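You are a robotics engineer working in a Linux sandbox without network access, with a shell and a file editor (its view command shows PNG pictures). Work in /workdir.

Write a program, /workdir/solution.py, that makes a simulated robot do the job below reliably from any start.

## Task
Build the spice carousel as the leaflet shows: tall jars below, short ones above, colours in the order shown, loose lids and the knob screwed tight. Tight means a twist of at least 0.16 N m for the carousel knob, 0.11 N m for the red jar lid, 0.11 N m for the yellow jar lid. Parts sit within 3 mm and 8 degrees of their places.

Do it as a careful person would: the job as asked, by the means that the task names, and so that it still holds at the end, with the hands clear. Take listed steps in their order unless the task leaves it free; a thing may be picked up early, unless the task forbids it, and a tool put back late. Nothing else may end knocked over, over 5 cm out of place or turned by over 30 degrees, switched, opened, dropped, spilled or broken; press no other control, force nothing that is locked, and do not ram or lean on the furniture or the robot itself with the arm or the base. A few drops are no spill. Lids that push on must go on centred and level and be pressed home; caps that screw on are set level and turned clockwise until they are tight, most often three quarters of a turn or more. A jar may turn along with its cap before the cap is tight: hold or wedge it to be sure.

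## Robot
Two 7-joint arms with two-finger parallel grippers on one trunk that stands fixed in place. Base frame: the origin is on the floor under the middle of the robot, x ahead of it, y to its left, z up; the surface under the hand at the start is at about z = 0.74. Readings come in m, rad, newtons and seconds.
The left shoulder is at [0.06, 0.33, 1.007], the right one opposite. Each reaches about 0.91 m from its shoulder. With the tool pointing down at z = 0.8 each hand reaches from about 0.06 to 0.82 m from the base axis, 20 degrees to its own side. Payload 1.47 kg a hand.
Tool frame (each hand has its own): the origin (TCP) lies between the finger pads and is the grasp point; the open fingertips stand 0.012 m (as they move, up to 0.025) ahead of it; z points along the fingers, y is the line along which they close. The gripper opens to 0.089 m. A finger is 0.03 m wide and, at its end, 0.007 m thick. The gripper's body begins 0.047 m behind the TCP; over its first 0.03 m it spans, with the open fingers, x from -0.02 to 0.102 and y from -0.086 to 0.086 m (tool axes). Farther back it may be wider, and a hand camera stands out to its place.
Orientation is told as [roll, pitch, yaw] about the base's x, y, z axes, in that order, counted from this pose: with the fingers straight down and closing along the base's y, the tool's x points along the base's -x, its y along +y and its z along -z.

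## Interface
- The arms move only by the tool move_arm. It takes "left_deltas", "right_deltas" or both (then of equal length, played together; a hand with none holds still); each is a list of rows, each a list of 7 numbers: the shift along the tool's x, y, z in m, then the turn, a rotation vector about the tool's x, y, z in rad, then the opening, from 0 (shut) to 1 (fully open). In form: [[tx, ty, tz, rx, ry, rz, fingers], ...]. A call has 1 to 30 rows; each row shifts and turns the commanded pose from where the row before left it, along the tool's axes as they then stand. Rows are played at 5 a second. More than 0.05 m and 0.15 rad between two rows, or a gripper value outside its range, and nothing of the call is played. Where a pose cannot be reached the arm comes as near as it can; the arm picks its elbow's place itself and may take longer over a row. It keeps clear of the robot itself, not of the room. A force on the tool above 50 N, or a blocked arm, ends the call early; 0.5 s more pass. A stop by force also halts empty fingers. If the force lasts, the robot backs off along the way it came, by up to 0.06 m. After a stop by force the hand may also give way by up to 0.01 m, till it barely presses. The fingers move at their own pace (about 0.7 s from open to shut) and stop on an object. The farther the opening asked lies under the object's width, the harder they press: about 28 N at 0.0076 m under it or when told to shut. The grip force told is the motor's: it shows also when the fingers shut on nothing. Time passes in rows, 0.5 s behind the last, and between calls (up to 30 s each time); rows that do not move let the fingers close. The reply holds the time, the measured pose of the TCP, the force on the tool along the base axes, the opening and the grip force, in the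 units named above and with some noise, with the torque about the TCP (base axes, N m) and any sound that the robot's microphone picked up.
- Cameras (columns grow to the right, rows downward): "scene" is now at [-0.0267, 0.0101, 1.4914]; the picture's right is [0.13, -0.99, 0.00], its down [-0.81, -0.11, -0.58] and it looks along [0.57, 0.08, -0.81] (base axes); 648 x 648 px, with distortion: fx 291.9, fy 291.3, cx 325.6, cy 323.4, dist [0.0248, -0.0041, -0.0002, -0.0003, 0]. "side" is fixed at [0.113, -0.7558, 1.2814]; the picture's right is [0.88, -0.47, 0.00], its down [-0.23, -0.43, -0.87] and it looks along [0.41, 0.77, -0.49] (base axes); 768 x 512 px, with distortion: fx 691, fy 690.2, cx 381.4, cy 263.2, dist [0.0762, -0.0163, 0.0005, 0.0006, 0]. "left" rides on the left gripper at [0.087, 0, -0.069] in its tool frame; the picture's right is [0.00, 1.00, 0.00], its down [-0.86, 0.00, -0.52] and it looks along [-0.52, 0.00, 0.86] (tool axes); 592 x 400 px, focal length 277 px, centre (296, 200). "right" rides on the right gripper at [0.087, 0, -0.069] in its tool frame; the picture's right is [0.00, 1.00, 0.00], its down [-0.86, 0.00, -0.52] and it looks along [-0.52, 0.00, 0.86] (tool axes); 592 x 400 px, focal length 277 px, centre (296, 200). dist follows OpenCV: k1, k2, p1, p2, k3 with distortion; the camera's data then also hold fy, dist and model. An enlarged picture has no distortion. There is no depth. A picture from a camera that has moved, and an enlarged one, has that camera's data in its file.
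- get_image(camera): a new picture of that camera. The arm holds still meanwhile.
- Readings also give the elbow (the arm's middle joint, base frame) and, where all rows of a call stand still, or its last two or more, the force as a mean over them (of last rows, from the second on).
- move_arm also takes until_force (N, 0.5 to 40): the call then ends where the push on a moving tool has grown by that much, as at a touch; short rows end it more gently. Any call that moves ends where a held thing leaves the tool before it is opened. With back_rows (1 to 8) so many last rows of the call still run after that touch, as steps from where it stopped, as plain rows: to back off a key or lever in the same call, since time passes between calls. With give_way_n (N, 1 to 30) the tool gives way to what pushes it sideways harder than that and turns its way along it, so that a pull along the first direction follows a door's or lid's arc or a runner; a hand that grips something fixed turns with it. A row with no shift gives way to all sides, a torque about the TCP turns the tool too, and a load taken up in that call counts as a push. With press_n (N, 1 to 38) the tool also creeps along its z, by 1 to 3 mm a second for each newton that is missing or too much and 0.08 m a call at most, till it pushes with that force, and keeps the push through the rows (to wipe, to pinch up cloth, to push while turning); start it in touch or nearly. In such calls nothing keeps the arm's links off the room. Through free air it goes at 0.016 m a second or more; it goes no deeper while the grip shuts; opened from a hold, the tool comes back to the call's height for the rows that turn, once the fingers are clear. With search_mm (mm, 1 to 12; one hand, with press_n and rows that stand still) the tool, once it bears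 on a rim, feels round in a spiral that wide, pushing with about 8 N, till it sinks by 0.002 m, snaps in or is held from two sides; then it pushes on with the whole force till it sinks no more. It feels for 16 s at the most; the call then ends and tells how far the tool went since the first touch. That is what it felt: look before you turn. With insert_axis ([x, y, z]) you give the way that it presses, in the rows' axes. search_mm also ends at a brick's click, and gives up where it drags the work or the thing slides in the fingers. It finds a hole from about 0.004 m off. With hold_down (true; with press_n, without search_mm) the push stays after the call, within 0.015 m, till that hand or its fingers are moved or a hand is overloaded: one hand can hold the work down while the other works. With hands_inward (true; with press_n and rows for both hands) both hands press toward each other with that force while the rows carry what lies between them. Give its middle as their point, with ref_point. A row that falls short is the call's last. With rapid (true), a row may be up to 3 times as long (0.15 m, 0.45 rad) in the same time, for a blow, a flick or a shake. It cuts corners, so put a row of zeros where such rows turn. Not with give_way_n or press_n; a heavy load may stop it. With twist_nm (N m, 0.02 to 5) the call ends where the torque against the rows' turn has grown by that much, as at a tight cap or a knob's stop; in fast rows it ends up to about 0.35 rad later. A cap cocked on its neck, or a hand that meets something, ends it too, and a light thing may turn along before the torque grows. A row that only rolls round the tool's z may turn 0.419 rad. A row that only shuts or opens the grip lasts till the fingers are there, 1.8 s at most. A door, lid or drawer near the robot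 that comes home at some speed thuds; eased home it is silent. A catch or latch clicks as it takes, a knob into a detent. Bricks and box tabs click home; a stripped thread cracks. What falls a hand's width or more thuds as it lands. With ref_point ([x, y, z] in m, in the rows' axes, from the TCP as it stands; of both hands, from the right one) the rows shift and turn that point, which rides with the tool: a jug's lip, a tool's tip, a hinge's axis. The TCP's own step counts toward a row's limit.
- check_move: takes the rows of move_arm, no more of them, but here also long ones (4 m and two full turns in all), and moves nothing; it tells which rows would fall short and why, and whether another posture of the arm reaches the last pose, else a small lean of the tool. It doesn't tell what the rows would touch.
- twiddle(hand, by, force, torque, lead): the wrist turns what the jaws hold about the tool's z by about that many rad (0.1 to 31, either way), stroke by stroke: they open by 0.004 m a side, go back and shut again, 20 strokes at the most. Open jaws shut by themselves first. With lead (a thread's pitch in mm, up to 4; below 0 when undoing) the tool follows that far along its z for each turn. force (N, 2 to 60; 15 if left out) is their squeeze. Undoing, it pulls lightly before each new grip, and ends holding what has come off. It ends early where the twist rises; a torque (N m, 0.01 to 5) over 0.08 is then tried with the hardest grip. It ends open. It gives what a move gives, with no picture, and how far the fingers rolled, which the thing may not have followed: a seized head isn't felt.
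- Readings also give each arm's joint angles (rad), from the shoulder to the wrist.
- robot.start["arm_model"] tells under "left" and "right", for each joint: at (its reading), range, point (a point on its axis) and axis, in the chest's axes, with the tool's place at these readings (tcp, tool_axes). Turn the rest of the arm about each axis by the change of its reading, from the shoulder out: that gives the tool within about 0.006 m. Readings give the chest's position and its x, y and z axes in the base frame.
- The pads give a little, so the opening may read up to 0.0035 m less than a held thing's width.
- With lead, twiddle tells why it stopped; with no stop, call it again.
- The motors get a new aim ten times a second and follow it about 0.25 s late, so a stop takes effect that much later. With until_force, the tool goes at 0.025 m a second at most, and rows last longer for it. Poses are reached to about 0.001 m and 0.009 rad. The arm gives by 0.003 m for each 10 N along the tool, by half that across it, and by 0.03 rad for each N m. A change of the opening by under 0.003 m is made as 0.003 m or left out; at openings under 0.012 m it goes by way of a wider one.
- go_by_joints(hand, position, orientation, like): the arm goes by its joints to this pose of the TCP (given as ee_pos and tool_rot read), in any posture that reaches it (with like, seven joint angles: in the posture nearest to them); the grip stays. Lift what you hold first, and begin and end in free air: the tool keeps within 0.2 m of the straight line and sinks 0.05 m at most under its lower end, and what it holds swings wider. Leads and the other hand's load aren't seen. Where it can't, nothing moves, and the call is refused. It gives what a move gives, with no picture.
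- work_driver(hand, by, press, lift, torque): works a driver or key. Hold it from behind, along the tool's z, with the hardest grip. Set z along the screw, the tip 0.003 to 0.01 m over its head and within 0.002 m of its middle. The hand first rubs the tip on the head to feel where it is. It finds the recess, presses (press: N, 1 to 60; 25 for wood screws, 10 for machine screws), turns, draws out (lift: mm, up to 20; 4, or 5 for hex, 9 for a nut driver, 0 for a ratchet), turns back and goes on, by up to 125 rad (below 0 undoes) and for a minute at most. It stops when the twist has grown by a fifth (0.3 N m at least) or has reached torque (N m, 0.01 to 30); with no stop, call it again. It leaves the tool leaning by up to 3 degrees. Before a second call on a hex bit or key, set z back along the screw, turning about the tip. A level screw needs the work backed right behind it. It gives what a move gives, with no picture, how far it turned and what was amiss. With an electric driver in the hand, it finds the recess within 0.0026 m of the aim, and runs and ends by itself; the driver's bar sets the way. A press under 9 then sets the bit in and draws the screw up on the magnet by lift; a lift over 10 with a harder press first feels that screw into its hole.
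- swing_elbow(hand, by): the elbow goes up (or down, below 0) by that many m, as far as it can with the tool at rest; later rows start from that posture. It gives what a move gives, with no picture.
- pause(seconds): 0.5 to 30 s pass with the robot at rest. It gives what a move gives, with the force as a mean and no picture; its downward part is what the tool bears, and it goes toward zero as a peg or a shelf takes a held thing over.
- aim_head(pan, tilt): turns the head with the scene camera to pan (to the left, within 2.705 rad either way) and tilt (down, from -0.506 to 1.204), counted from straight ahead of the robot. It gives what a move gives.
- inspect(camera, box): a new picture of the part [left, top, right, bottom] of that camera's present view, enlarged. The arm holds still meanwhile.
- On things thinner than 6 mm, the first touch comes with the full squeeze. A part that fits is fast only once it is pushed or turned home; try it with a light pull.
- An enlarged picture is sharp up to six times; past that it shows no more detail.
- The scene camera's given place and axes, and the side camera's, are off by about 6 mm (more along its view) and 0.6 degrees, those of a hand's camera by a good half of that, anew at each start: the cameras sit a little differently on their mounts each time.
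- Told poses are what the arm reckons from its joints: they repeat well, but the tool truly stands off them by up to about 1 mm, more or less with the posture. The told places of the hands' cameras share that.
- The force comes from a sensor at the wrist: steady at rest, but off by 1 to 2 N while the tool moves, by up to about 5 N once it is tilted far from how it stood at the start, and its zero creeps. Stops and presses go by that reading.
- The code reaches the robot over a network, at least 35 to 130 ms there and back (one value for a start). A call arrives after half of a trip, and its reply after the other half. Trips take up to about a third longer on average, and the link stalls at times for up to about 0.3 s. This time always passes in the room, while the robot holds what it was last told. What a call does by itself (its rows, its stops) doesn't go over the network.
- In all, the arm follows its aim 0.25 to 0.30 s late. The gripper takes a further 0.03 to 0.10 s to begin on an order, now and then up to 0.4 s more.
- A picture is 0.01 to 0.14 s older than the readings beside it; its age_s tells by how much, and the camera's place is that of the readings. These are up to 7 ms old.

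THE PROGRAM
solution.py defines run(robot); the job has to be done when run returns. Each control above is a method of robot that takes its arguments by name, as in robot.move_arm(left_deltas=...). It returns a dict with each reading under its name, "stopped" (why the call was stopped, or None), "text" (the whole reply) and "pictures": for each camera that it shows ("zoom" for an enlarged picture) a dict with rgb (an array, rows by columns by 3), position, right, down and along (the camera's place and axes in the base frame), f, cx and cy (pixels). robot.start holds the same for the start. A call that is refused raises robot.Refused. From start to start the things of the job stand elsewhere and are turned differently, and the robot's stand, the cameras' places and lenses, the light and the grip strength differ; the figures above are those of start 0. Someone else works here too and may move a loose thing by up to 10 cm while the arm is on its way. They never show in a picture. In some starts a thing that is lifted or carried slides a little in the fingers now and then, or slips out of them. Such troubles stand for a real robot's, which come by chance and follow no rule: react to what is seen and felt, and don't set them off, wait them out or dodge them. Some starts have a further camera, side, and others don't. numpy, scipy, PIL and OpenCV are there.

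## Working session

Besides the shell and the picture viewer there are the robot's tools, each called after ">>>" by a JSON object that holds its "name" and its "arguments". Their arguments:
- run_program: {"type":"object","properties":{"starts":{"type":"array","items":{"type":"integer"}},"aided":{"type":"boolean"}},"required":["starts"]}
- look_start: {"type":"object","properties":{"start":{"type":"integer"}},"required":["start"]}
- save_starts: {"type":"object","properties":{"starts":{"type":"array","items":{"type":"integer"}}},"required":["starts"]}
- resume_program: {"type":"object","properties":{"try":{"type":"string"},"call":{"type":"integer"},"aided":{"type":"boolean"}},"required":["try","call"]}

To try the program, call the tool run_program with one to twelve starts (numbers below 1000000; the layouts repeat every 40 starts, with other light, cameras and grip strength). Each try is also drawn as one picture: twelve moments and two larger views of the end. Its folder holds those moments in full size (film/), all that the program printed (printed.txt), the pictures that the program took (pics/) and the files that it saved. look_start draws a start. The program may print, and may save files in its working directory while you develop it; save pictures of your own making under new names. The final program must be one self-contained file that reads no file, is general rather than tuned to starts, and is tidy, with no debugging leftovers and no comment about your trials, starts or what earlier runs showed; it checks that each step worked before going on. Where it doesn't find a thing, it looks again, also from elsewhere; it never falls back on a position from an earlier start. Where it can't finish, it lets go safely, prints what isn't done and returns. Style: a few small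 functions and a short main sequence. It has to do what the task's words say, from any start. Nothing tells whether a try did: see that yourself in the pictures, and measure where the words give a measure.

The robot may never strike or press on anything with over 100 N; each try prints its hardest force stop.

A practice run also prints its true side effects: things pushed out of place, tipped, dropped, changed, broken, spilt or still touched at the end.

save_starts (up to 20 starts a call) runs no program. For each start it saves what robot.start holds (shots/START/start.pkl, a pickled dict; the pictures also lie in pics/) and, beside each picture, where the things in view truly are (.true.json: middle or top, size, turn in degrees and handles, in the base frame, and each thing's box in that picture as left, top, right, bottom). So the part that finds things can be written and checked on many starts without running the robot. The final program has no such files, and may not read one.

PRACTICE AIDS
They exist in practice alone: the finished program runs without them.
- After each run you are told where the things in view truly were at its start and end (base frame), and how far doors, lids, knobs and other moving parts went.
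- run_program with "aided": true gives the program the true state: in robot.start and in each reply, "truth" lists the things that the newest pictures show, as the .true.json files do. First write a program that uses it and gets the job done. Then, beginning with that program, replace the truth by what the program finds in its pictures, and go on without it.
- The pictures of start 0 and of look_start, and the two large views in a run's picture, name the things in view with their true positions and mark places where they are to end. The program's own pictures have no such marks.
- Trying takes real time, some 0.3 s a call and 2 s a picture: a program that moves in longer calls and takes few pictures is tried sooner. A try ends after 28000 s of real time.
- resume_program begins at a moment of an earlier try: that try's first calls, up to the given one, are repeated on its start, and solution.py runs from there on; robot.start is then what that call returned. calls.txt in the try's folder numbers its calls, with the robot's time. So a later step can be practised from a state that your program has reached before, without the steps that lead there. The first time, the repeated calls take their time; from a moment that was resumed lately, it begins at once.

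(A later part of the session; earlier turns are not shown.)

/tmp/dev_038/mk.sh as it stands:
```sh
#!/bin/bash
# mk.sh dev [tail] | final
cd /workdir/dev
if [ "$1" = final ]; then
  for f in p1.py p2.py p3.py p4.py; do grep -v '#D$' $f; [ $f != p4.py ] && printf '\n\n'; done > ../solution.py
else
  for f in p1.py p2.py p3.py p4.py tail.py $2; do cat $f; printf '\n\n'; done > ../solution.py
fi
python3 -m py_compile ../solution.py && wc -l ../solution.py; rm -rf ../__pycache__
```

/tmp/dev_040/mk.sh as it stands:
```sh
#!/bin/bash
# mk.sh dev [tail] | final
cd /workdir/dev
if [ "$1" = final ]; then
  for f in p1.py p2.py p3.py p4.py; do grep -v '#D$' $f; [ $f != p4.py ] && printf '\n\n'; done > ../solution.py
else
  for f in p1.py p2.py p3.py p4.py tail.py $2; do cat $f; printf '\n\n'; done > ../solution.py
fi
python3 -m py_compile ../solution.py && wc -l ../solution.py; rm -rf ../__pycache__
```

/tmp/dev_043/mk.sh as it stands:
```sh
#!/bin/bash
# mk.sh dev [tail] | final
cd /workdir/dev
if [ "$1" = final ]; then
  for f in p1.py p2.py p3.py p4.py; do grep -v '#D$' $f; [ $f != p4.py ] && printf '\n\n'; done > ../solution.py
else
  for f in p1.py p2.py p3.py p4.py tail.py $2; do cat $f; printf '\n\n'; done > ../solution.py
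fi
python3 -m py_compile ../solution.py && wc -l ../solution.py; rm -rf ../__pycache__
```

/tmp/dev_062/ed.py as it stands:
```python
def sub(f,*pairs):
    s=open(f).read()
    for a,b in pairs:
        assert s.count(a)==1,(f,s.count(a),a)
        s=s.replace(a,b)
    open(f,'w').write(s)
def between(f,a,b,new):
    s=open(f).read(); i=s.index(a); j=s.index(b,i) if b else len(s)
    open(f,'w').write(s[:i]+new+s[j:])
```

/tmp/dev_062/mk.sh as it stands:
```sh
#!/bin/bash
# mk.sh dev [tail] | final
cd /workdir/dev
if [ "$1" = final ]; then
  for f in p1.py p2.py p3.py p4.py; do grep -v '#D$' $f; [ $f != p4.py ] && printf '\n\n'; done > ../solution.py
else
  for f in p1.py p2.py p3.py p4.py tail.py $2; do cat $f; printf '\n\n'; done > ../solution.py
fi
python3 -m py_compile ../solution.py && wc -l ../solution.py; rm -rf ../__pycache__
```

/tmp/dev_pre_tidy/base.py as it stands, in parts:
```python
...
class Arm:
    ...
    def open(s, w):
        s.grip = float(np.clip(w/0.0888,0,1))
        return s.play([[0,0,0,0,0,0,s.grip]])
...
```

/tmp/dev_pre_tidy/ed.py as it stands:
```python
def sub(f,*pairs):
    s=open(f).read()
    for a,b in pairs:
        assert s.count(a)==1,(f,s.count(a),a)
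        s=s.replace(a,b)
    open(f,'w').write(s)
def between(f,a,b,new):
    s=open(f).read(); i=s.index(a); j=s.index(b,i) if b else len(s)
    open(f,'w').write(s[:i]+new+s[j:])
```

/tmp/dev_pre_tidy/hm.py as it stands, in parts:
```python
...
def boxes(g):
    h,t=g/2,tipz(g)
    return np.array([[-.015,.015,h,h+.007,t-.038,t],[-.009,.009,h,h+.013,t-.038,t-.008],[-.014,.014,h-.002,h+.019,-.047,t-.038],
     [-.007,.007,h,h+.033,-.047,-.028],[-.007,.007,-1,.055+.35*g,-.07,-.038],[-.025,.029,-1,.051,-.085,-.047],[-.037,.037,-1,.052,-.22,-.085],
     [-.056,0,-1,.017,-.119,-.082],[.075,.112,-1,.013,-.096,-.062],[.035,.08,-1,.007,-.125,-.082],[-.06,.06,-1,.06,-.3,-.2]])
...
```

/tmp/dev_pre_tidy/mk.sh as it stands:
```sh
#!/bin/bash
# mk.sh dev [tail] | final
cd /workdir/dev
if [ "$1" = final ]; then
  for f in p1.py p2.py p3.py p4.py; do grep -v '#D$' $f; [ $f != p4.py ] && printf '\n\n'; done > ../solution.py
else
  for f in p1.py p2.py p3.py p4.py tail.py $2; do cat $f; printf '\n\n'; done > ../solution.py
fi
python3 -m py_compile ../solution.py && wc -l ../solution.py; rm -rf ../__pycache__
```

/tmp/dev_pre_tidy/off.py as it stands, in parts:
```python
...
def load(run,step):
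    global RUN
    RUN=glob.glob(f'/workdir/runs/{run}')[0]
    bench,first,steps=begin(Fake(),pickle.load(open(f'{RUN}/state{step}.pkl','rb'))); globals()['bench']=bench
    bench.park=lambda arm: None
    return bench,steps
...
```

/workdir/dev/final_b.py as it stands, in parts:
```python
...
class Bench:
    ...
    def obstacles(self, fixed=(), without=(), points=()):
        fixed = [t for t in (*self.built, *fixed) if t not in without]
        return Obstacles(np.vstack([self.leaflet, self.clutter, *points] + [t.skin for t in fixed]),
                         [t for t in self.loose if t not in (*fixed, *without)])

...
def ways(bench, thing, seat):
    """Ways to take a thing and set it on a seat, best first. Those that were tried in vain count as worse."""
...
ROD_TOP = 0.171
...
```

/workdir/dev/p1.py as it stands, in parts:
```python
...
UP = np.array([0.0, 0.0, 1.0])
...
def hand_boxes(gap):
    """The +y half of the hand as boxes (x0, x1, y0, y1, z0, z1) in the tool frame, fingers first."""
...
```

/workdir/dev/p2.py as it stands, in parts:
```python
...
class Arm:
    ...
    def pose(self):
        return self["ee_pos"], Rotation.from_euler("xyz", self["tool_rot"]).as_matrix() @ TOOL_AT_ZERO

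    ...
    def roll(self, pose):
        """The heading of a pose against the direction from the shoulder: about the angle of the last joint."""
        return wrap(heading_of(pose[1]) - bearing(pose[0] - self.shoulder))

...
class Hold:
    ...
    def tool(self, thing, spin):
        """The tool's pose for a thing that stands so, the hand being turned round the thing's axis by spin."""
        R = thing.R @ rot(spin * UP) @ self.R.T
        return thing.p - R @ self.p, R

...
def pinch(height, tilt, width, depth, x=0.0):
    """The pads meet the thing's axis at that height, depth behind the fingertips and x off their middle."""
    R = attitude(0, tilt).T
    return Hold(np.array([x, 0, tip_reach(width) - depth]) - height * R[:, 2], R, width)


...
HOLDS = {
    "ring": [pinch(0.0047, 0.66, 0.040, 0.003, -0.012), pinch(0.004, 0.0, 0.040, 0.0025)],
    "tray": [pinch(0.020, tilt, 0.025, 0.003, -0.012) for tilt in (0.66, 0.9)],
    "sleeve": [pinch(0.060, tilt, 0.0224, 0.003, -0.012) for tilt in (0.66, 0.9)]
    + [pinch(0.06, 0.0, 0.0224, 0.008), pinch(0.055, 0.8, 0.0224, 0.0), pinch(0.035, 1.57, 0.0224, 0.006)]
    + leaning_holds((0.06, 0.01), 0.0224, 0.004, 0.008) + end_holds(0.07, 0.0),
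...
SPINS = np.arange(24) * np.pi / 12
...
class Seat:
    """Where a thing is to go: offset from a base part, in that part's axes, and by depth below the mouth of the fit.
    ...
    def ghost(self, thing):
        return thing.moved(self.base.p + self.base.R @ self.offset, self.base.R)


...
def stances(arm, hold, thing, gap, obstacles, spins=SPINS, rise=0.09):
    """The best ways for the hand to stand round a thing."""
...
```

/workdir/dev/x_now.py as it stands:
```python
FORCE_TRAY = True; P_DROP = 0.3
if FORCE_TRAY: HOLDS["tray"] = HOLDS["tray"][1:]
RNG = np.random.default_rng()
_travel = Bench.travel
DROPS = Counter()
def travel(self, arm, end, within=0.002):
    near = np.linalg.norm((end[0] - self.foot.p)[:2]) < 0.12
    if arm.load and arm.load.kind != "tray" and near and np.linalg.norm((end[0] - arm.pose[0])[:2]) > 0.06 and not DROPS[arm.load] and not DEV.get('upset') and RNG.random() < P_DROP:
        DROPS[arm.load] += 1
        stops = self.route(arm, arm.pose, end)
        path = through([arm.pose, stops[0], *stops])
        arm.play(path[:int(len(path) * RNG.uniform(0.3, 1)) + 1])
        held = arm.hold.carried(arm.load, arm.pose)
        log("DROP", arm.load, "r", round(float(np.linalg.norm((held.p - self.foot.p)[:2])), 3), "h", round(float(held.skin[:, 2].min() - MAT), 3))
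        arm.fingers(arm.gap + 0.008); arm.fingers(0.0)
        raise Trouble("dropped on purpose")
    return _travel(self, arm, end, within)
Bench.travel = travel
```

>>> {"name": "run_program", "arguments": {"starts": [173,174,175,176,177,178,179,180,181,182,183,184]}}

```text
start 173: the program ran to its end; ended at 267 s after 159 calls; force stops 0; side effects: none; picture: runs/067_start173/film.png
truly, at the start (base frame, m): carousel foot middle [0.772, -0.043, 0.831], turned -91.0 degrees; glide ring middle [0.522, 0.081, 0.75], turned -166.0 degrees; spacer sleeve middle [0.592, -0.138, 0.781], turned -17.0 degrees; carousel tray middle [0.866, 0.188, 0.761], turned -8.0 degrees; paprika jar middle [0.661, 0.338, 0.787], turned 126.0 degrees; cumin jar middle [0.644, 0.08, 0.787], turned 94.0 degrees; oregano jar middle [0.581, 0.446, 0.779], turned 37.0 degrees; salt jar middle [0.543, 0.279, 0.788], turned -164.0 degrees; pepper jar middle [0.748, 0.353, 0.788], turned -56.0 degrees; garlic jar middle [0.537, 0.177, 0.788], turned -105.0 degrees; carousel tray middle [0.778, -0.258, 0.761], turned -91.0 degrees; chili jar middle [0.629, -0.192, 0.772], turned -94.0 degrees; turmeric jar middle [0.539, -0.393, 0.773], turned -33.0 degrees; coriander jar middle [0.702, -0.422, 0.773], turned 129.0 degrees; thyme jar middle [0.636, -0.4, 0.773], turned 94.0 degrees; cloves jar middle [0.558, -0.279, 0.773], turned 131.0 degrees
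truly, at the end (base frame, m): carousel foot middle [0.772, -0.043, 0.831], turned -91.0 degrees; glide ring middle [0.772, -0.043, 0.768], turned 172.0 degrees; spacer sleeve middle [0.592, -0.138, 0.781], turned -17.0 degrees; carousel tray middle [0.866, 0.188, 0.761], turned -8.0 degrees; paprika jar middle [0.661, 0.338, 0.787], turned 126.0 degrees; cumin jar middle [0.644, 0.08, 0.787], turned 94.0 degrees; oregano jar middle [0.581, 0.446, 0.779], turned 37.0 degrees; salt jar middle [0.543, 0.279, 0.788], turned -164.0 degrees; pepper jar middle [0.748, 0.353, 0.788], turned -56.0 degrees; garlic jar middle [0.537, 0.177, 0.788], turned -105.0 degrees; carousel tray middle [0.778, -0.258, 0.761], turned -91.0 degrees; chili jar middle [0.629, -0.192, 0.772], turned -94.0 degrees; turmeric jar middle [0.539, -0.393, 0.773], turned -33.0 degrees; coriander jar middle [0.702, -0.422, 0.773], turned 129.0 degrees; thyme jar middle [0.636, -0.4, 0.773], turned 94.0 degrees; cloves jar middle [0.558, -0.279, 0.773], turned 131.0 degrees
FAILED 2 lower tray troubles 4 resurveys 3

start 174: the program ran to its end; ended at 458 s after 281 calls; force stops 0; side effects: none; picture: runs/067_start174/film.png
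truly, at the start (base frame, m): carousel foot middle [0.802, 0.099, 0.831], turned -157.0 degrees; glide ring middle [0.652, 0.106, 0.75], turned -91.0 degrees; spacer sleeve middle [0.559, -0.277, 0.781], turned 167.0 degrees; carousel tray middle [0.858, 0.345, 0.761], turned -114.0 degrees; paprika jar middle [0.596, 0.12, 0.787], turned -99.0 degrees; cumin jar middle [0.559, 0.486, 0.787], turned -43.0 degrees; oregano jar middle [0.624, 0.492, 0.788], turned -91.0 degrees; salt jar middle [0.528, 0.389, 0.788], turned 33.0 degrees; pepper jar middle [0.572, 0.007, 0.788], turned 27.0 degrees; garlic jar middle [0.7, 0.443, 0.788], turned -171.0 degrees; carousel tray middle [0.788, -0.116, 0.761], turned 98.0 degrees; chili jar middle [0.739, -0.314, 0.772], turned -108.0 degrees; turmeric jar middle [0.638, -0.213, 0.773], turned 73.0 degrees; coriander jar middle [0.65, -0.054, 0.773], turned -118.0 degrees; thyme jar middle [0.664, -0.393, 0.77], turned 96.0 degrees; cloves jar middle [0.546, -0.203, 0.773], turned -29.0 degrees
truly, at the end (base frame, m): carousel foot middle [0.802, 0.099, 0.831], turned -157.0 degrees; glide ring middle [0.802, 0.099, 0.768], turned -169.0 degrees; spacer sleeve middle [0.559, -0.277, 0.781], turned 167.0 degrees; carousel tray middle [0.858, 0.345, 0.761], turned -114.0 degrees; paprika jar middle [0.559, 0.279, 0.787], turned -92.0 degrees; cumin jar middle [0.559, 0.486, 0.787], turned -43.0 degrees; oregano jar middle [0.624, 0.492, 0.788], turned -91.0 degrees; salt jar middle [0.528, 0.389, 0.788], turned 33.0 degrees; pepper jar middle [0.572, 0.007, 0.788], turned 27.0 degrees; garlic jar middle [0.7, 0.443, 0.788], turned -171.0 degrees; carousel tray middle [0.788, -0.116, 0.761], turned 98.0 degrees; chili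 jar middle [0.739, -0.314, 0.772], turned -108.0 degrees; turmeric jar middle [0.638, -0.213, 0.773], turned 73.0 degrees; coriander jar middle [0.65, -0.054, 0.773], turned -118.0 degrees; thyme jar middle [0.664, -0.393, 0.77], turned 96.0 degrees; cloves jar middle [0.546, -0.203, 0.773], turned -29.0 degrees
FAILED 2 lower tray troubles 5 resurveys 5

start 175: the program ran to its end; ended at 254 s after 156 calls; force stops 0; side effects: none; picture: runs/067_start175/film.png
truly, at the start (base frame, m): carousel foot middle [0.738, 0.05, 0.831], turned -88.0 degrees; glide ring middle [0.466, 0.373, 0.75], turned 163.0 degrees; spacer sleeve middle [0.629, -0.265, 0.781], turned 65.0 degrees; carousel tray middle [0.755, 0.273, 0.761], turned 13.0 degrees; paprika jar middle [0.596, 0.324, 0.787], turned 171.0 degrees; cumin jar middle [0.603, 0.164, 0.787], turned 97.0 degrees; oregano jar middle [0.495, 0.44, 0.788], turned 96.0 degrees; salt jar middle [0.645, 0.457, 0.788], turned 151.0 degrees; pepper jar middle [0.521, 0.201, 0.788], turned 134.0 degrees; garlic jar middle [0.518, 0.281, 0.788], turned 134.0 degrees; carousel tray middle [0.757, -0.164, 0.761], turned -88.0 degrees; chili jar middle [0.718, -0.306, 0.772], turned -22.0 degrees; turmeric jar middle [0.518, -0.126, 0.773], turned -168.0 degrees; coriander jar middle [0.525, 0.132, 0.773], turned 93.0 degrees; thyme jar middle [0.494, -0.275, 0.773], turned -88.0 degrees; cloves jar middle [0.639, -0.333, 0.773], turned 146.0 degrees
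truly, at the end (base frame, m): carousel foot middle [0.738, 0.05, 0.831], turned -88.0 degrees; glide ring middle [0.738, 0.05, 0.768], turned 128.0 degrees; spacer sleeve middle [0.629, -0.265, 0.781], turned 65.0 degrees; carousel tray middle [0.755, 0.273, 0.761], turned 13.0 degrees; paprika jar middle [0.596, 0.324, 0.787], turned 171.0 degrees; cumin jar middle [0.603, 0.164, 0.787], turned 97.0 degrees; oregano jar middle [0.495, 0.44, 0.788], turned 96.0 degrees; salt jar middle [0.645, 0.457, 0.788], turned 151.0 degrees; pepper jar middle [0.521, 0.201, 0.788], turned 134.0 degrees; garlic jar middle [0.518, 0.281, 0.788], turned 134.0 degrees; carousel tray middle [0.757, -0.164, 0.761], turned -88.0 degrees; chili jar middle [0.718, -0.306, 0.772], turned -22.0 degrees; turmeric jar middle [0.518, -0.126, 0.773], turned -168.0 degrees; coriander jar middle [0.525, 0.132, 0.773], turned 93.0 degrees; thyme jar middle [0.494, -0.275, 0.773], turned -88.0 degrees; cloves jar middle [0.639, -0.333, 0.773], turned 146.0 degrees
FAILED 2 lower tray troubles 4 resurveys 3

start 176: the program ran to its end; ended at 262 s after 157 calls; force stops 0; side effects: none; picture: runs/067_start176/film.png
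truly, at the start (base frame, m): carousel foot middle [0.635, -0.051, 0.831], turned -91.0 degrees; glide ring middle [0.506, -0.008, 0.75], turned -91.0 degrees; spacer sleeve middle [0.501, 0.161, 0.781], turned -57.0 degrees; carousel tray middle [0.716, 0.192, 0.761], turned 179.0 degrees; paprika jar middle [0.613, 0.329, 0.787], turned -166.0 degrees; cumin jar middle [0.508, 0.072, 0.787], turned 94.0 degrees; oregano jar middle [0.454, 0.389, 0.788], turned -4.0 degrees; salt jar middle [0.46, 0.325, 0.788], turned 177.0 degrees; pepper jar middle [0.429, 0.114, 0.788], turned 131.0 degrees; garlic jar middle [0.575, 0.162, 0.788], turned 158.0 degrees; carousel tray middle [0.64, -0.266, 0.761], turned -91.0 degrees; chili jar middle [0.486, -0.23, 0.772], turned 63.0 degrees; turmeric jar middle [0.45, -0.494, 0.772], turned 180.0 degrees; coriander jar middle [0.639, -0.39, 0.773], turned -173.0 degrees; thyme jar middle [0.531, -0.406, 0.773], turned 178.0 degrees; cloves jar middle [0.395, -0.287, 0.773], turned 113.0 degrees
truly, at the end (base frame, m): carousel foot middle [0.635, -0.051, 0.831], turned -91.0 degrees; glide ring middle [0.635, -0.05, 0.768], turned -100.0 degrees; spacer sleeve middle [0.501, 0.161, 0.781], turned -57.0 degrees; carousel tray middle [0.716, 0.192, 0.761], turned 179.0 degrees; paprika jar middle [0.613, 0.329, 0.787], turned -166.0 degrees; cumin jar middle [0.508, 0.072, 0.787], turned 94.0 degrees; oregano jar middle [0.454, 0.389, 0.788], turned -4.0 degrees; salt jar middle [0.46, 0.325, 0.788], turned 177.0 degrees; pepper jar middle [0.429, 0.114, 0.788], turned 131.0 degrees; garlic jar middle [0.575, 0.162, 0.788], turned 158.0 degrees; carousel tray middle [0.64, -0.266, 0.761], turned -91.0 degrees; chili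 jar middle [0.486, -0.23, 0.772], turned 63.0 degrees; turmeric jar middle [0.45, -0.494, 0.772], turned 180.0 degrees; coriander jar middle [0.639, -0.39, 0.773], turned -173.0 degrees; thyme jar middle [0.531, -0.406, 0.773], turned 178.0 degrees; cloves jar middle [0.395, -0.287, 0.773], turned 113.0 degrees
FAILED 2 lower tray troubles 4 resurveys 3

start 177: the program ran to its end; ended at 266 s after 158 calls; force stops 0; side effects: none; picture: runs/067_start177/film.png
truly, at the start (base frame, m): carousel foot middle [0.691, 0.047, 0.831], turned -91.0 degrees; glide ring middle [0.561, 0.089, 0.75], turned -91.0 degrees; spacer sleeve middle [0.449, 0.184, 0.781], turned -31.0 degrees; carousel tray middle [0.704, 0.262, 0.761], turned -91.0 degrees; paprika jar middle [0.671, 0.394, 0.787], turned 117.0 degrees; cumin jar middle [0.507, 0.266, 0.787], turned -80.0 degrees; oregano jar middle [0.556, 0.337, 0.788], turned -130.0 degrees; salt jar middle [0.452, 0.344, 0.788], turned 11.0 degrees; pepper jar middle [0.586, 0.48, 0.788], turned -115.0 degrees; garlic jar middle [0.492, 0.45, 0.788], turned 44.0 degrees; carousel tray middle [0.698, -0.168, 0.761], turned -91.0 degrees; chili jar middle [0.585, -0.399, 0.77], turned 0.0 degrees; turmeric jar middle [0.683, -0.306, 0.773], turned 78.0 degrees; coriander jar middle [0.53, 0.186, 0.773], turned -92.0 degrees; thyme jar middle [0.493, -0.328, 0.773], turned -43.0 degrees; cloves jar middle [0.526, -0.219, 0.773], turned -86.0 degrees
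truly, at the end (base frame, m): carousel foot middle [0.691, 0.047, 0.831], turned -91.0 degrees; glide ring middle [0.691, 0.047, 0.768], turned -97.0 degrees; spacer sleeve middle [0.449, 0.184, 0.781], turned -31.0 degrees; carousel tray middle [0.704, 0.262, 0.761], turned -91.0 degrees; paprika jar middle [0.671, 0.394, 0.787], turned 117.0 degrees; cumin jar middle [0.507, 0.266, 0.787], turned -80.0 degrees; oregano jar middle [0.556, 0.337, 0.788], turned -130.0 degrees; salt jar middle [0.452, 0.344, 0.788], turned 11.0 degrees; pepper jar middle [0.586, 0.48, 0.788], turned -115.0 degrees; garlic jar middle [0.492, 0.45, 0.788], turned 44.0 degrees; carousel tray middle [0.698, -0.168, 0.761], turned -91.0 degrees; chili jar middle [0.585, -0.399, 0.77], turned 0.0 degrees; turmeric jar middle [0.683, -0.306, 0.773], turned 78.0 degrees; coriander jar middle [0.53, 0.186, 0.773], turned -92.0 degrees; thyme jar middle [0.493, -0.328, 0.773], turned -43.0 degrees; cloves jar middle [0.526, -0.219, 0.773], turned -86.0 degrees
FAILED 2 lower tray troubles 4 resurveys 3

start 178: the program ran to its end; ended at 330 s after 206 calls; force stops 0; side effects: none; picture: runs/067_start178/film.png
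truly, at the start (base frame, m): carousel foot middle [0.747, -0.045, 0.831], turned -90.0 degrees; glide ring middle [0.617, -0.005, 0.75], turned -90.0 degrees; spacer sleeve middle [0.555, -0.265, 0.781], turned 147.0 degrees; carousel tray middle [0.771, 0.196, 0.761], turned -7.0 degrees; paprika jar middle [0.581, 0.201, 0.787], turned -33.0 degrees; cumin jar middle [0.62, 0.132, 0.787], turned 10.0 degrees; oregano jar middle [0.69, 0.359, 0.788], turned 118.0 degrees; salt jar middle [0.604, 0.335, 0.788], turned 46.0 degrees; pepper jar middle [0.505, 0.364, 0.788], turned -84.0 degrees; garlic jar middle [0.511, 0.201, 0.788], turned 164.0 degrees; carousel tray middle [0.783, -0.293, 0.761], turned -91.0 degrees; chili jar middle [0.494, -0.434, 0.772], turned 172.0 degrees; turmeric jar middle [0.621, -0.233, 0.773], turned -97.0 degrees; coriander jar middle [0.617, -0.165, 0.773], turned -117.0 degrees; thyme jar middle [0.616, -0.502, 0.77], turned -47.0 degrees; cloves jar middle [0.504, -0.334, 0.773], turned 37.0 degrees
truly, at the end (base frame, m): carousel foot middle [0.747, -0.045, 0.831], turned -90.0 degrees; glide ring middle [0.747, -0.044, 0.768], turned -56.0 degrees; spacer sleeve middle [0.555, -0.265, 0.781], turned 147.0 degrees; carousel tray middle [0.771, 0.196, 0.761], turned -7.0 degrees; paprika jar middle [0.581, 0.201, 0.787], turned -33.0 degrees; cumin jar middle [0.62, 0.132, 0.787], turned 10.0 degrees; oregano jar middle [0.69, 0.359, 0.788], turned 118.0 degrees; salt jar middle [0.604, 0.335, 0.788], turned 46.0 degrees; pepper jar middle [0.505, 0.364, 0.788], turned -84.0 degrees; garlic jar middle [0.511, 0.201, 0.788], turned 164.0 degrees; carousel tray middle [0.783, -0.293, 0.761], turned -91.0 degrees; chili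 jar middle [0.494, -0.434, 0.772], turned 172.0 degrees; turmeric jar middle [0.621, -0.233, 0.773], turned -97.0 degrees; coriander jar middle [0.617, -0.165, 0.773], turned -117.0 degrees; thyme jar middle [0.616, -0.502, 0.77], turned -47.0 degrees; cloves jar middle [0.504, -0.334, 0.773], turned 37.0 degrees
FAILED 2 lower tray troubles 5 resurveys 4

start 179: the program ran to its end; ended at 269 s after 160 calls; force stops 0; side effects: none; picture: runs/067_start179/film.png
truly, at the start (base frame, m): carousel foot middle [0.745, 0.011, 0.831], turned -87.0 degrees; glide ring middle [0.831, 0.152, 0.75], turned -31.0 degrees; spacer sleeve middle [0.673, 0.15, 0.781], turned 160.0 degrees; carousel tray middle [0.752, 0.297, 0.761], turned 11.0 degrees; paprika jar middle [0.499, 0.392, 0.787], turned -133.0 degrees; cumin jar middle [0.61, 0.214, 0.787], turned -100.0 degrees; oregano jar middle [0.472, 0.305, 0.788], turned -93.0 degrees; salt jar middle [0.585, 0.393, 0.788], turned 126.0 degrees; pepper jar middle [0.499, 0.195, 0.788], turned -17.0 degrees; garlic jar middle [0.602, 0.283, 0.788], turned -81.0 degrees; carousel tray middle [0.765, -0.203, 0.761], turned -87.0 degrees; chili jar middle [0.575, -0.194, 0.772], turned 19.0 degrees; turmeric jar middle [0.513, -0.349, 0.773], turned -167.0 degrees; coriander jar middle [0.602, -0.064, 0.773], turned -73.0 degrees; thyme jar middle [0.601, -0.391, 0.773], turned -88.0 degrees; cloves jar middle [0.686, -0.364, 0.773], turned 145.0 degrees
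truly, at the end (base frame, m): carousel foot middle [0.749, 0.011, 0.831], turned -85.0 degrees; glide ring middle [0.749, 0.011, 0.768], turned -47.0 degrees; spacer sleeve middle [0.673, 0.15, 0.781], turned 160.0 degrees; carousel tray middle [0.752, 0.297, 0.761], turned 11.0 degrees; paprika jar middle [0.499, 0.392, 0.787], turned -133.0 degrees; cumin jar middle [0.61, 0.214, 0.787], turned -100.0 degrees; oregano jar middle [0.472, 0.305, 0.788], turned -93.0 degrees; salt jar middle [0.585, 0.393, 0.788], turned 126.0 degrees; pepper jar middle [0.499, 0.195, 0.788], turned -17.0 degrees; garlic jar middle [0.602, 0.283, 0.788], turned -81.0 degrees; carousel tray middle [0.765, -0.203, 0.761], turned -87.0 degrees; chili jar middle [0.575, -0.194, 0.772], turned 19.0 degrees; turmeric jar middle [0.513, -0.349, 0.773], turned -167.0 degrees; coriander jar middle [0.602, -0.064, 0.773], turned -73.0 degrees; thyme jar middle [0.601, -0.391, 0.773], turned -88.0 degrees; cloves jar middle [0.686, -0.364, 0.773], turned 145.0 degrees
FAILED 2 lower tray troubles 4 resurveys 3

start 180: the program ran to its end; ended at 350 s after 213 calls; force stops 0; side effects: none; picture: runs/067_start180/film.png
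truly, at the start (base frame, m): carousel foot middle [0.665, 0.047, 0.831], turned -90.0 degrees; glide ring middle [0.535, 0.086, 0.75], turned -90.0 degrees; spacer sleeve middle [0.526, -0.011, 0.781], turned -119.0 degrees; carousel tray middle [0.68, 0.314, 0.761], turned 84.0 degrees; paprika jar middle [0.543, 0.215, 0.787], turned 52.0 degrees; cumin jar middle [0.472, 0.133, 0.787], turned 145.0 degrees; oregano jar middle [0.498, 0.337, 0.788], turned 53.0 degrees; salt jar middle [0.52, 0.512, 0.782], turned -151.0 degrees; pepper jar middle [0.409, 0.444, 0.788], turned -27.0 degrees; garlic jar middle [0.417, 0.268, 0.788], turned 101.0 degrees; carousel tray middle [0.677, -0.168, 0.761], turned -90.0 degrees; chili jar middle [0.532, -0.107, 0.772], turned -17.0 degrees; turmeric jar middle [0.431, -0.275, 0.773], turned 43.0 degrees; coriander jar middle [0.636, -0.329, 0.773], turned -173.0 degrees; thyme jar middle [0.535, -0.409, 0.77], turned 85.0 degrees; cloves jar middle [0.457, -0.194, 0.773], turned 132.0 degrees
truly, at the end (base frame, m): carousel foot middle [0.665, 0.047, 0.831], turned -90.0 degrees; glide ring middle [0.665, 0.047, 0.768], turned -107.0 degrees; spacer sleeve middle [0.526, -0.011, 0.781], turned -119.0 degrees; carousel tray middle [0.68, 0.314, 0.761], turned 84.0 degrees; paprika jar middle [0.543, 0.215, 0.787], turned 52.0 degrees; cumin jar middle [0.472, 0.133, 0.787], turned 145.0 degrees; oregano jar middle [0.498, 0.337, 0.788], turned 53.0 degrees; salt jar middle [0.52, 0.512, 0.782], turned -151.0 degrees; pepper jar middle [0.409, 0.444, 0.788], turned -27.0 degrees; garlic jar middle [0.417, 0.268, 0.788], turned 101.0 degrees; carousel tray middle [0.677, -0.168, 0.761], turned -90.0 degrees; chili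 jar middle [0.532, -0.107, 0.772], turned -17.0 degrees; turmeric jar middle [0.431, -0.275, 0.773], turned 43.0 degrees; coriander jar middle [0.636, -0.329, 0.773], turned -173.0 degrees; thyme jar middle [0.535, -0.409, 0.77], turned 85.0 degrees; cloves jar middle [0.457, -0.194, 0.773], turned 132.0 degrees
FAILED 2 lower tray troubles 5 resurveys 4

start 181: the program ran to its end; ended at 248 s after 157 calls; force stops 0; side effects: none; picture: runs/067_start181/film.png
truly, at the start (base frame, m): carousel foot middle [0.64, 0.007, 0.831], turned -92.0 degrees; glide ring middle [0.578, 0.349, 0.75], turned 104.0 degrees; spacer sleeve middle [0.408, 0.032, 0.781], turned -6.0 degrees; carousel tray middle [0.657, 0.222, 0.761], turned -92.0 degrees; paprika jar middle [0.515, 0.167, 0.787], turned -117.0 degrees; cumin jar middle [0.488, 0.411, 0.787], turned 172.0 degrees; oregano jar middle [0.643, 0.356, 0.788], turned -110.0 degrees; salt jar middle [0.428, 0.399, 0.788], turned 88.0 degrees; pepper jar middle [0.411, 0.173, 0.788], turned -48.0 degrees; garlic jar middle [0.393, 0.29, 0.788], turned 121.0 degrees; carousel tray middle [0.643, -0.208, 0.761], turned -92.0 degrees; chili jar middle [0.504, -0.189, 0.772], turned 93.0 degrees; turmeric jar middle [0.56, -0.395, 0.773], turned 163.0 degrees; coriander jar middle [0.402, -0.173, 0.773], turned 42.0 degrees; thyme jar middle [0.464, -0.411, 0.773], turned -15.0 degrees; cloves jar middle [0.378, -0.264, 0.773], turned 128.0 degrees
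truly, at the end (base frame, m): carousel foot middle [0.64, 0.007, 0.831], turned -92.0 degrees; glide ring middle [0.64, 0.007, 0.768], turned 33.0 degrees; spacer sleeve middle [0.408, 0.032, 0.781], turned -6.0 degrees; carousel tray middle [0.657, 0.222, 0.761], turned -92.0 degrees; paprika jar middle [0.515, 0.167, 0.787], turned -117.0 degrees; cumin jar middle [0.488, 0.411, 0.787], turned 172.0 degrees; oregano jar middle [0.643, 0.356, 0.788], turned -110.0 degrees; salt jar middle [0.428, 0.399, 0.788], turned 88.0 degrees; pepper jar middle [0.411, 0.173, 0.788], turned -48.0 degrees; garlic jar middle [0.393, 0.29, 0.788], turned 121.0 degrees; carousel tray middle [0.643, -0.208, 0.761], turned -92.0 degrees; chili jar middle [0.504, -0.189, 0.772], turned 93.0 degrees; turmeric jar middle [0.56, -0.395, 0.773], turned 163.0 degrees; coriander jar middle [0.402, -0.173, 0.773], turned 42.0 degrees; thyme jar middle [0.464, -0.411, 0.773], turned -15.0 degrees; cloves jar middle [0.378, -0.264, 0.773], turned 128.0 degrees
FAILED 2 lower tray troubles 4 resurveys 3

start 182: the program ran to its end; ended at 253 s after 154 calls; force stops 0; side effects: none; picture: runs/067_start182/film.png
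truly, at the start (base frame, m): carousel foot middle [0.643, -0.02, 0.831], turned -5.0 degrees; glide ring middle [0.496, -0.094, 0.75], turned 122.0 degrees; spacer sleeve middle [0.375, -0.135, 0.781], turned 87.0 degrees; carousel tray middle [0.658, 0.186, 0.761], turned 20.0 degrees; paprika jar middle [0.581, 0.341, 0.787], turned 85.0 degrees; cumin jar middle [0.5, 0.22, 0.787], turned 99.0 degrees; oregano jar middle [0.38, 0.042, 0.788], turned -126.0 degrees; salt jar middle [0.395, 0.23, 0.788], turned -131.0 degrees; pepper jar middle [0.482, 0.153, 0.788], turned -9.0 degrees; garlic jar middle [0.404, 0.323, 0.788], turned 102.0 degrees; carousel tray middle [0.657, -0.263, 0.761], turned -87.0 degrees; chili jar middle [0.506, -0.247, 0.772], turned -89.0 degrees; turmeric jar middle [0.416, -0.384, 0.773], turned -81.0 degrees; coriander jar middle [0.512, -0.176, 0.773], turned -114.0 degrees; thyme jar middle [0.602, -0.444, 0.773], turned 1.0 degrees; cloves jar middle [0.444, -0.289, 0.773], turned 175.0 degrees
truly, at the end (base frame, m): carousel foot middle [0.643, -0.02, 0.831], turned -5.0 degrees; glide ring middle [0.643, -0.021, 0.768], turned 132.0 degrees; spacer sleeve middle [0.375, -0.135, 0.781], turned 87.0 degrees; carousel tray middle [0.658, 0.186, 0.761], turned 20.0 degrees; paprika jar middle [0.581, 0.341, 0.787], turned 85.0 degrees; cumin jar middle [0.5, 0.22, 0.787], turned 99.0 degrees; oregano jar middle [0.38, 0.042, 0.788], turned -126.0 degrees; salt jar middle [0.395, 0.23, 0.788], turned -131.0 degrees; pepper jar middle [0.482, 0.153, 0.788], turned -9.0 degrees; garlic jar middle [0.404, 0.323, 0.788], turned 102.0 degrees; carousel tray middle [0.657, -0.263, 0.761], turned -87.0 degrees; chili jar middle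 [0.506, -0.247, 0.772], turned -89.0 degrees; turmeric jar middle [0.416, -0.384, 0.773], turned -81.0 degrees; coriander jar middle [0.512, -0.176, 0.773], turned -114.0 degrees; thyme jar middle [0.602, -0.444, 0.773], turned 1.0 degrees; cloves jar middle [0.444, -0.289, 0.773], turned 175.0 degrees
FAILED 2 lower tray troubles 4 resurveys 3

start 183: the program ran to its end; ended at 264 s after 159 calls; force stops 0; side effects: none; picture: runs/067_start183/film.png
truly, at the start (base frame, m): carousel foot middle [0.801, 0.057, 0.831], turned 153.0 degrees; glide ring middle [0.659, 0.106, 0.75], turned -93.0 degrees; spacer sleeve middle [0.641, -0.24, 0.781], turned 60.0 degrees; carousel tray middle [0.807, 0.274, 0.761], turned -93.0 degrees; paprika jar middle [0.68, 0.384, 0.787], turned 41.0 degrees; cumin jar middle [0.58, 0.407, 0.787], turned -53.0 degrees; oregano jar middle [0.766, 0.41, 0.788], turned -174.0 degrees; salt jar middle [0.717, 0.477, 0.788], turned -73.0 degrees; pepper jar middle [0.573, 0.282, 0.788], turned 38.0 degrees; garlic jar middle [0.679, 0.277, 0.788], turned 49.0 degrees; carousel tray middle [0.779, -0.264, 0.761], turned -103.0 degrees; chili jar middle [0.647, -0.134, 0.772], turned 92.0 degrees; turmeric jar middle [0.56, -0.104, 0.773], turned 81.0 degrees; coriander jar middle [0.553, -0.216, 0.773], turned -97.0 degrees; thyme jar middle [0.639, -0.294, 0.773], turned 92.0 degrees; cloves jar middle [0.601, 0.089, 0.773], turned 84.0 degrees
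truly, at the end (base frame, m): carousel foot middle [0.801, 0.057, 0.831], turned 153.0 degrees; glide ring middle [0.801, 0.056, 0.768], turned -23.0 degrees; spacer sleeve middle [0.641, -0.24, 0.781], turned 60.0 degrees; carousel tray middle [0.807, 0.274, 0.761], turned -93.0 degrees; paprika jar middle [0.68, 0.384, 0.787], turned 41.0 degrees; cumin jar middle [0.58, 0.407, 0.787], turned -53.0 degrees; oregano jar middle [0.766, 0.41, 0.788], turned -174.0 degrees; salt jar middle [0.717, 0.477, 0.788], turned -73.0 degrees; pepper jar middle [0.573, 0.282, 0.788], turned 38.0 degrees; garlic jar middle [0.679, 0.277, 0.788], turned 49.0 degrees; carousel tray middle [0.779, -0.264, 0.761], turned -103.0 degrees; chili jar middle [0.647, -0.134, 0.772], turned 92.0 degrees; turmeric jar middle [0.56, -0.104, 0.773], turned 81.0 degrees; coriander jar middle [0.553, -0.216, 0.773], turned -97.0 degrees; thyme jar middle [0.639, -0.294, 0.773], turned 92.0 degrees; cloves jar middle [0.601, 0.089, 0.773], turned 84.0 degrees
FAILED 2 lower tray troubles 4 resurveys 3

start 184: the program ran to its end; ended at 257 s after 154 calls; force stops 0; side effects: none; picture: runs/067_start184/film.png
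truly, at the start (base frame, m): carousel foot middle [0.735, 0.112, 0.831], turned -90.0 degrees; glide ring middle [0.593, 0.231, 0.75], turned -113.0 degrees; spacer sleeve middle [0.829, -0.082, 0.781], turned -81.0 degrees; carousel tray middle [0.746, 0.315, 0.761], turned -177.0 degrees; paprika jar middle [0.614, 0.367, 0.787], turned 163.0 degrees; cumin jar middle [0.526, 0.095, 0.787], turned 72.0 degrees; oregano jar middle [0.667, 0.449, 0.788], turned 84.0 degrees; salt jar middle [0.546, 0.527, 0.788], turned 89.0 degrees; pepper jar middle [0.644, 0.619, 0.761], turned 176.0 degrees; garlic jar middle [0.533, 0.363, 0.788], turned -30.0 degrees; carousel tray middle [0.759, -0.22, 0.761], turned -171.0 degrees; chili jar middle [0.607, -0.089, 0.772], turned 95.0 degrees; turmeric jar middle [0.488, -0.235, 0.773], turned 113.0 degrees; coriander jar middle [0.544, 0.022, 0.773], turned -133.0 degrees; thyme jar middle [0.619, -0.295, 0.773], turned 56.0 degrees; cloves jar middle [0.485, -0.132, 0.773], turned -136.0 degrees
truly, at the end (base frame, m): carousel foot middle [0.735, 0.112, 0.831], turned -90.0 degrees; glide ring middle [0.735, 0.111, 0.768], turned -142.0 degrees; spacer sleeve middle [0.829, -0.082, 0.781], turned -81.0 degrees; carousel tray middle [0.746, 0.315, 0.761], turned -177.0 degrees; paprika jar middle [0.614, 0.367, 0.787], turned 163.0 degrees; cumin jar middle [0.526, 0.095, 0.787], turned 72.0 degrees; oregano jar middle [0.667, 0.449, 0.788], turned 84.0 degrees; salt jar middle [0.546, 0.527, 0.788], turned 89.0 degrees; pepper jar middle [0.644, 0.619, 0.761], turned 176.0 degrees; garlic jar middle [0.533, 0.363, 0.788], turned -30.0 degrees; carousel tray middle [0.759, -0.22, 0.761], turned -171.0 degrees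; chili jar middle [0.607, -0.089, 0.772], turned 95.0 degrees; turmeric jar middle [0.488, -0.235, 0.773], turned 113.0 degrees; coriander jar middle [0.544, 0.022, 0.773], turned -133.0 degrees; thyme jar middle [0.619, -0.295, 0.773], turned 56.0 degrees; cloves jar middle [0.485, -0.132, 0.773], turned -136.0 degrees
FAILED 2 lower tray troubles 4 resurveys 3
```

```bash
cd /workdir/runs; tail -12 067_start176/log.txt | cut -c1-200; grep -h "^Trouble" 067_*/log.txt | sort | uniq -c
```

```text
== 2 lower tray call 56 clock 103.5 real 178
Trouble: no way to move the wood tray
[61/17] resurvey
[85/29]    refit wood foot 1.03 [0.1 0.5] 0.0 [ 0.6349 -0.0502  0.746 ] [-0.  0.] -0.0
Trouble: no way to move the wood tray
[93/29] resurvey
[117/41]    refit wood foot 1.01 [-0.2 -0.3] 0.0 [ 0.6347 -0.0506  0.746 ] [-0.  0.] -0.0
Trouble: no way to move the wood tray
[125/41] resurvey
[149/53]    refit wood foot 1.08 [-0.   0.3] -0.0 [ 0.6347 -0.0502  0.746 ] [-0.  0.] -0.0
Trouble: no way to move the wood tray
FAILED 2 lower tray troubles 4 resurveys 3
      3 Trouble: dropped on purpose
     48 Trouble: no way to move the wood tray
```

```bash
cd /workdir/dev; sed -n '/^def tip_reach/,/^class Camera/p' p1.py | head -50; cat > r1.py <<'E'
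exec(open('off.py').read())
def log(*a): pass
bench,steps=load('067_start176',2)
tray=sorted([t for t in bench.loose if t.kind=='tray'],key=lambda t:-t.p[1])[0]; arm=bench.arms[0]
for height in (0.026,0.126):
  seat=Seat(bench.foot,height*UP,ROD_TOP-height); g=seat.ghost(tray)
  for h,t,d,x in [(0.020,0.66,0.003,-0.012),(0.020,0.78,0.003,-0.012),(0.020,0.9,0.003,-0.012),(0.021,1.0,0.003,-0.012),(0.022,1.1,0.004,-0.010),(0.024,1.15,0.005,-0.006)]:
    hold=pinch(h,t,0.025,d,x); pose=min((hold.tool(g,s) for s in SPINS),key=lambda p:abs(arm.roll(p)))
    q=(bench.foot.skin-pose[0])@pose[1]; q[:,1]=abs(q[:,1]); boxes=hand_boxes(0.031)
    D=np.linalg.norm(np.maximum(np.maximum(boxes[:,None,0::2]-q,q-boxes[:,None,1::2]),0),axis=2).min(1)
    print(height,(h,t,d,x),round(pose[1][2,2],2),(D*1000).round(0),len(stances(arm,hold,g,0.031,bench.obstacles(without=[tray]),rise=seat.entry+0.025)))
E
python3 r1.py
```

```text
def tip_reach(gap):
    """How far the fingertips stand ahead of the TCP at this opening."""
    return np.sqrt(0.0547 ** 2 - (gap / 2 - 0.0094) ** 2) - 0.030


def hand_boxes(gap):
    """The +y half of the hand as boxes (x0, x1, y0, y1, z0, z1) in the tool frame, fingers first."""
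    h, t = gap / 2, tip_reach(gap)
    return np.array([
        [-0.015, 0.015, h, h + 0.007, t - 0.038, t], [-0.009, 0.009, h, h + 0.013, t - 0.038, t - 0.008],
        [-0.014, 0.014, h - 0.002, h + 0.019, -0.047, t - 0.038], [-0.007, 0.007, h, h + 0.033, -0.047, -0.028],
        [-0.007, 0.007, 0, 0.055 + 0.35 * gap, -0.07, -0.038], [-0.025, 0.029, 0, 0.051, -0.085, -0.047],
        [-0.037, 0.037, 0, 0.052, -0.22, -0.085], [-0.056, 0, 0, 0.017, -0.119, -0.082],
        [0.075, 0.112, 0, 0.013, -0.096, -0.062], [0.035, 0.08, 0, 0.007, -0.125, -0.086],
        [-0.06, 0.06, 0, 0.06, -0.3, -0.2]])


def box_corners(boxes):
    """The corners of the boxes and of their mirror images."""
    corners = np.stack([boxes[:, [i, j, k]] for i in (0, 1) for j in (2, 3) for k in (4, 5)], 1)
    return np.vstack([corners, corners * [1, -1, 1]])


# ---------------------------------------------------------------- seeing

CAMERA_AT = np.array([0.0867, 0.0, -0.0688])
CAMERA_AXES = rot([0, -0.5435, 0]) @ rot([0, 0, np.pi / 2])


class Camera:
0.026 (0.02, 0.66, 0.003, -0.012) -0.79 [ 11.  11.  10.  18.  18.   6.  23.  50.   8.   7. 121.] 3
0.026 (0.02, 0.78, 0.003, -0.012) -0.71 [ 11.  11.  11.  23.  25.  15.  36.  61.   0.  16. 131.] 0
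0.026 (0.02, 0.9, 0.003, -0.012) -0.62 [ 11.  11.  14.  28.  31.  24.  49.  70.   3.  28. 143.] 0
0.026 (0.021, 1.0, 0.003, -0.012) -0.54 [ 11.  11.  17.  31.  36.  32.  59.  65.  14.  39. 155.] 3
0.026 (0.022, 1.1, 0.004, -0.01) -0.45 [ 11.  11.  20.  35.  41.  39.  68.  56.  24.  51. 166.] 3
0.026 (0.024, 1.15, 0.005, -0.006) -0.41 [ 11.  11.  22.  37.  43.  43.  62.  51.  29.  57. 167.] 3
0.126 (0.02, 0.66, 0.003, -0.012) -0.79 [ 11.  11.  18.  31.  38.  47.  85.  82.  95.  92. 200.] 3
0.126 (0.02, 0.78, 0.003, -0.012) -0.71 [ 11.  11.  19.  33.  39.  48.  86.  84.  96.  93. 201.] 3
0.126 (0.02, 0.9, 0.003, -0.012) -0.62 [ 11.  11.  21.  35.  41.  50.  88.  86.  95.  94. 203.] 3
0.126 (0.021, 1.0, 0.003, -0.012) -0.54 [ 11.  11.  23.  37.  44.  53.  91.  88.  96.  96. 206.] 3
0.126 (0.022, 1.1, 0.004, -0.01) -0.45 [ 11.  11.  24.  38.  45.  54.  92.  90.  96.  97. 207.] 3
0.126 (0.024, 1.15, 0.005, -0.006) -0.41 [ 11.  11.  25.  39.  46.  55.  93.  91.  94.  97. 208.] 3
```

```bash
cd /workdir/dev; cat > e31.py <<'E'
from ed import *
sub('p2.py',('''    "tray": [pinch(0.020, tilt, 0.025, 0.003, -0.012) for tilt in (0.66, 0.9)],''','''    "tray": [pinch(0.020, 0.66, 0.025, 0.003, -0.012), pinch(0.021, 1.0, 0.025, 0.003, -0.012)],'''))
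E
python3 e31.py; cat > r1.py <<'E'
exec(open('off.py').read())
def log(*a): pass
for s in range(173,185):
    bench,steps=load(f'067_start{s}',2)
    out=[]
    for tray,height in zip(sorted([t for t in bench.loose if t.kind=='tray'],key=lambda t:-t.p[1]),(0.026,0.126)):
        W=ways(bench,tray,Seat(bench.foot,height*UP,ROD_TOP-height,holds=2))
        out.append([round(min([w.cost for w in W if w.hold is h],default=99),2) for h in HOLDS['tray']])
    print(s,np.array(out).tolist())
E
python3 r1.py
```

```text
173 [[0.77, 0.55], [0.23, 0.37]]
174 [[0.71, 0.5], [0.94, 0.4]]
175 [[0.68, 0.68], [0.28, 0.37]]
176 [[0.73, 0.44], [0.2, 0.31]]
177 [[0.72, 0.36], [0.21, 0.26]]
178 [[0.74, 0.87], [0.24, 0.34]]
179 [[0.68, 0.37], [0.28, 0.36]]
180 [[0.71, 0.38], [0.21, 0.37]]
181 [[0.66, 0.54], [0.25, 0.3]]
182 [[0.66, 0.33], [0.25, 0.33]]
183 [[0.89, 0.37], [0.58, 0.4]]
184 [[0.68, 0.29], [0.28, 0.4]]
```

```bash
cd /workdir/dev; ./mk.sh dev x_now.py
```

```text
1879 ../solution.py
```

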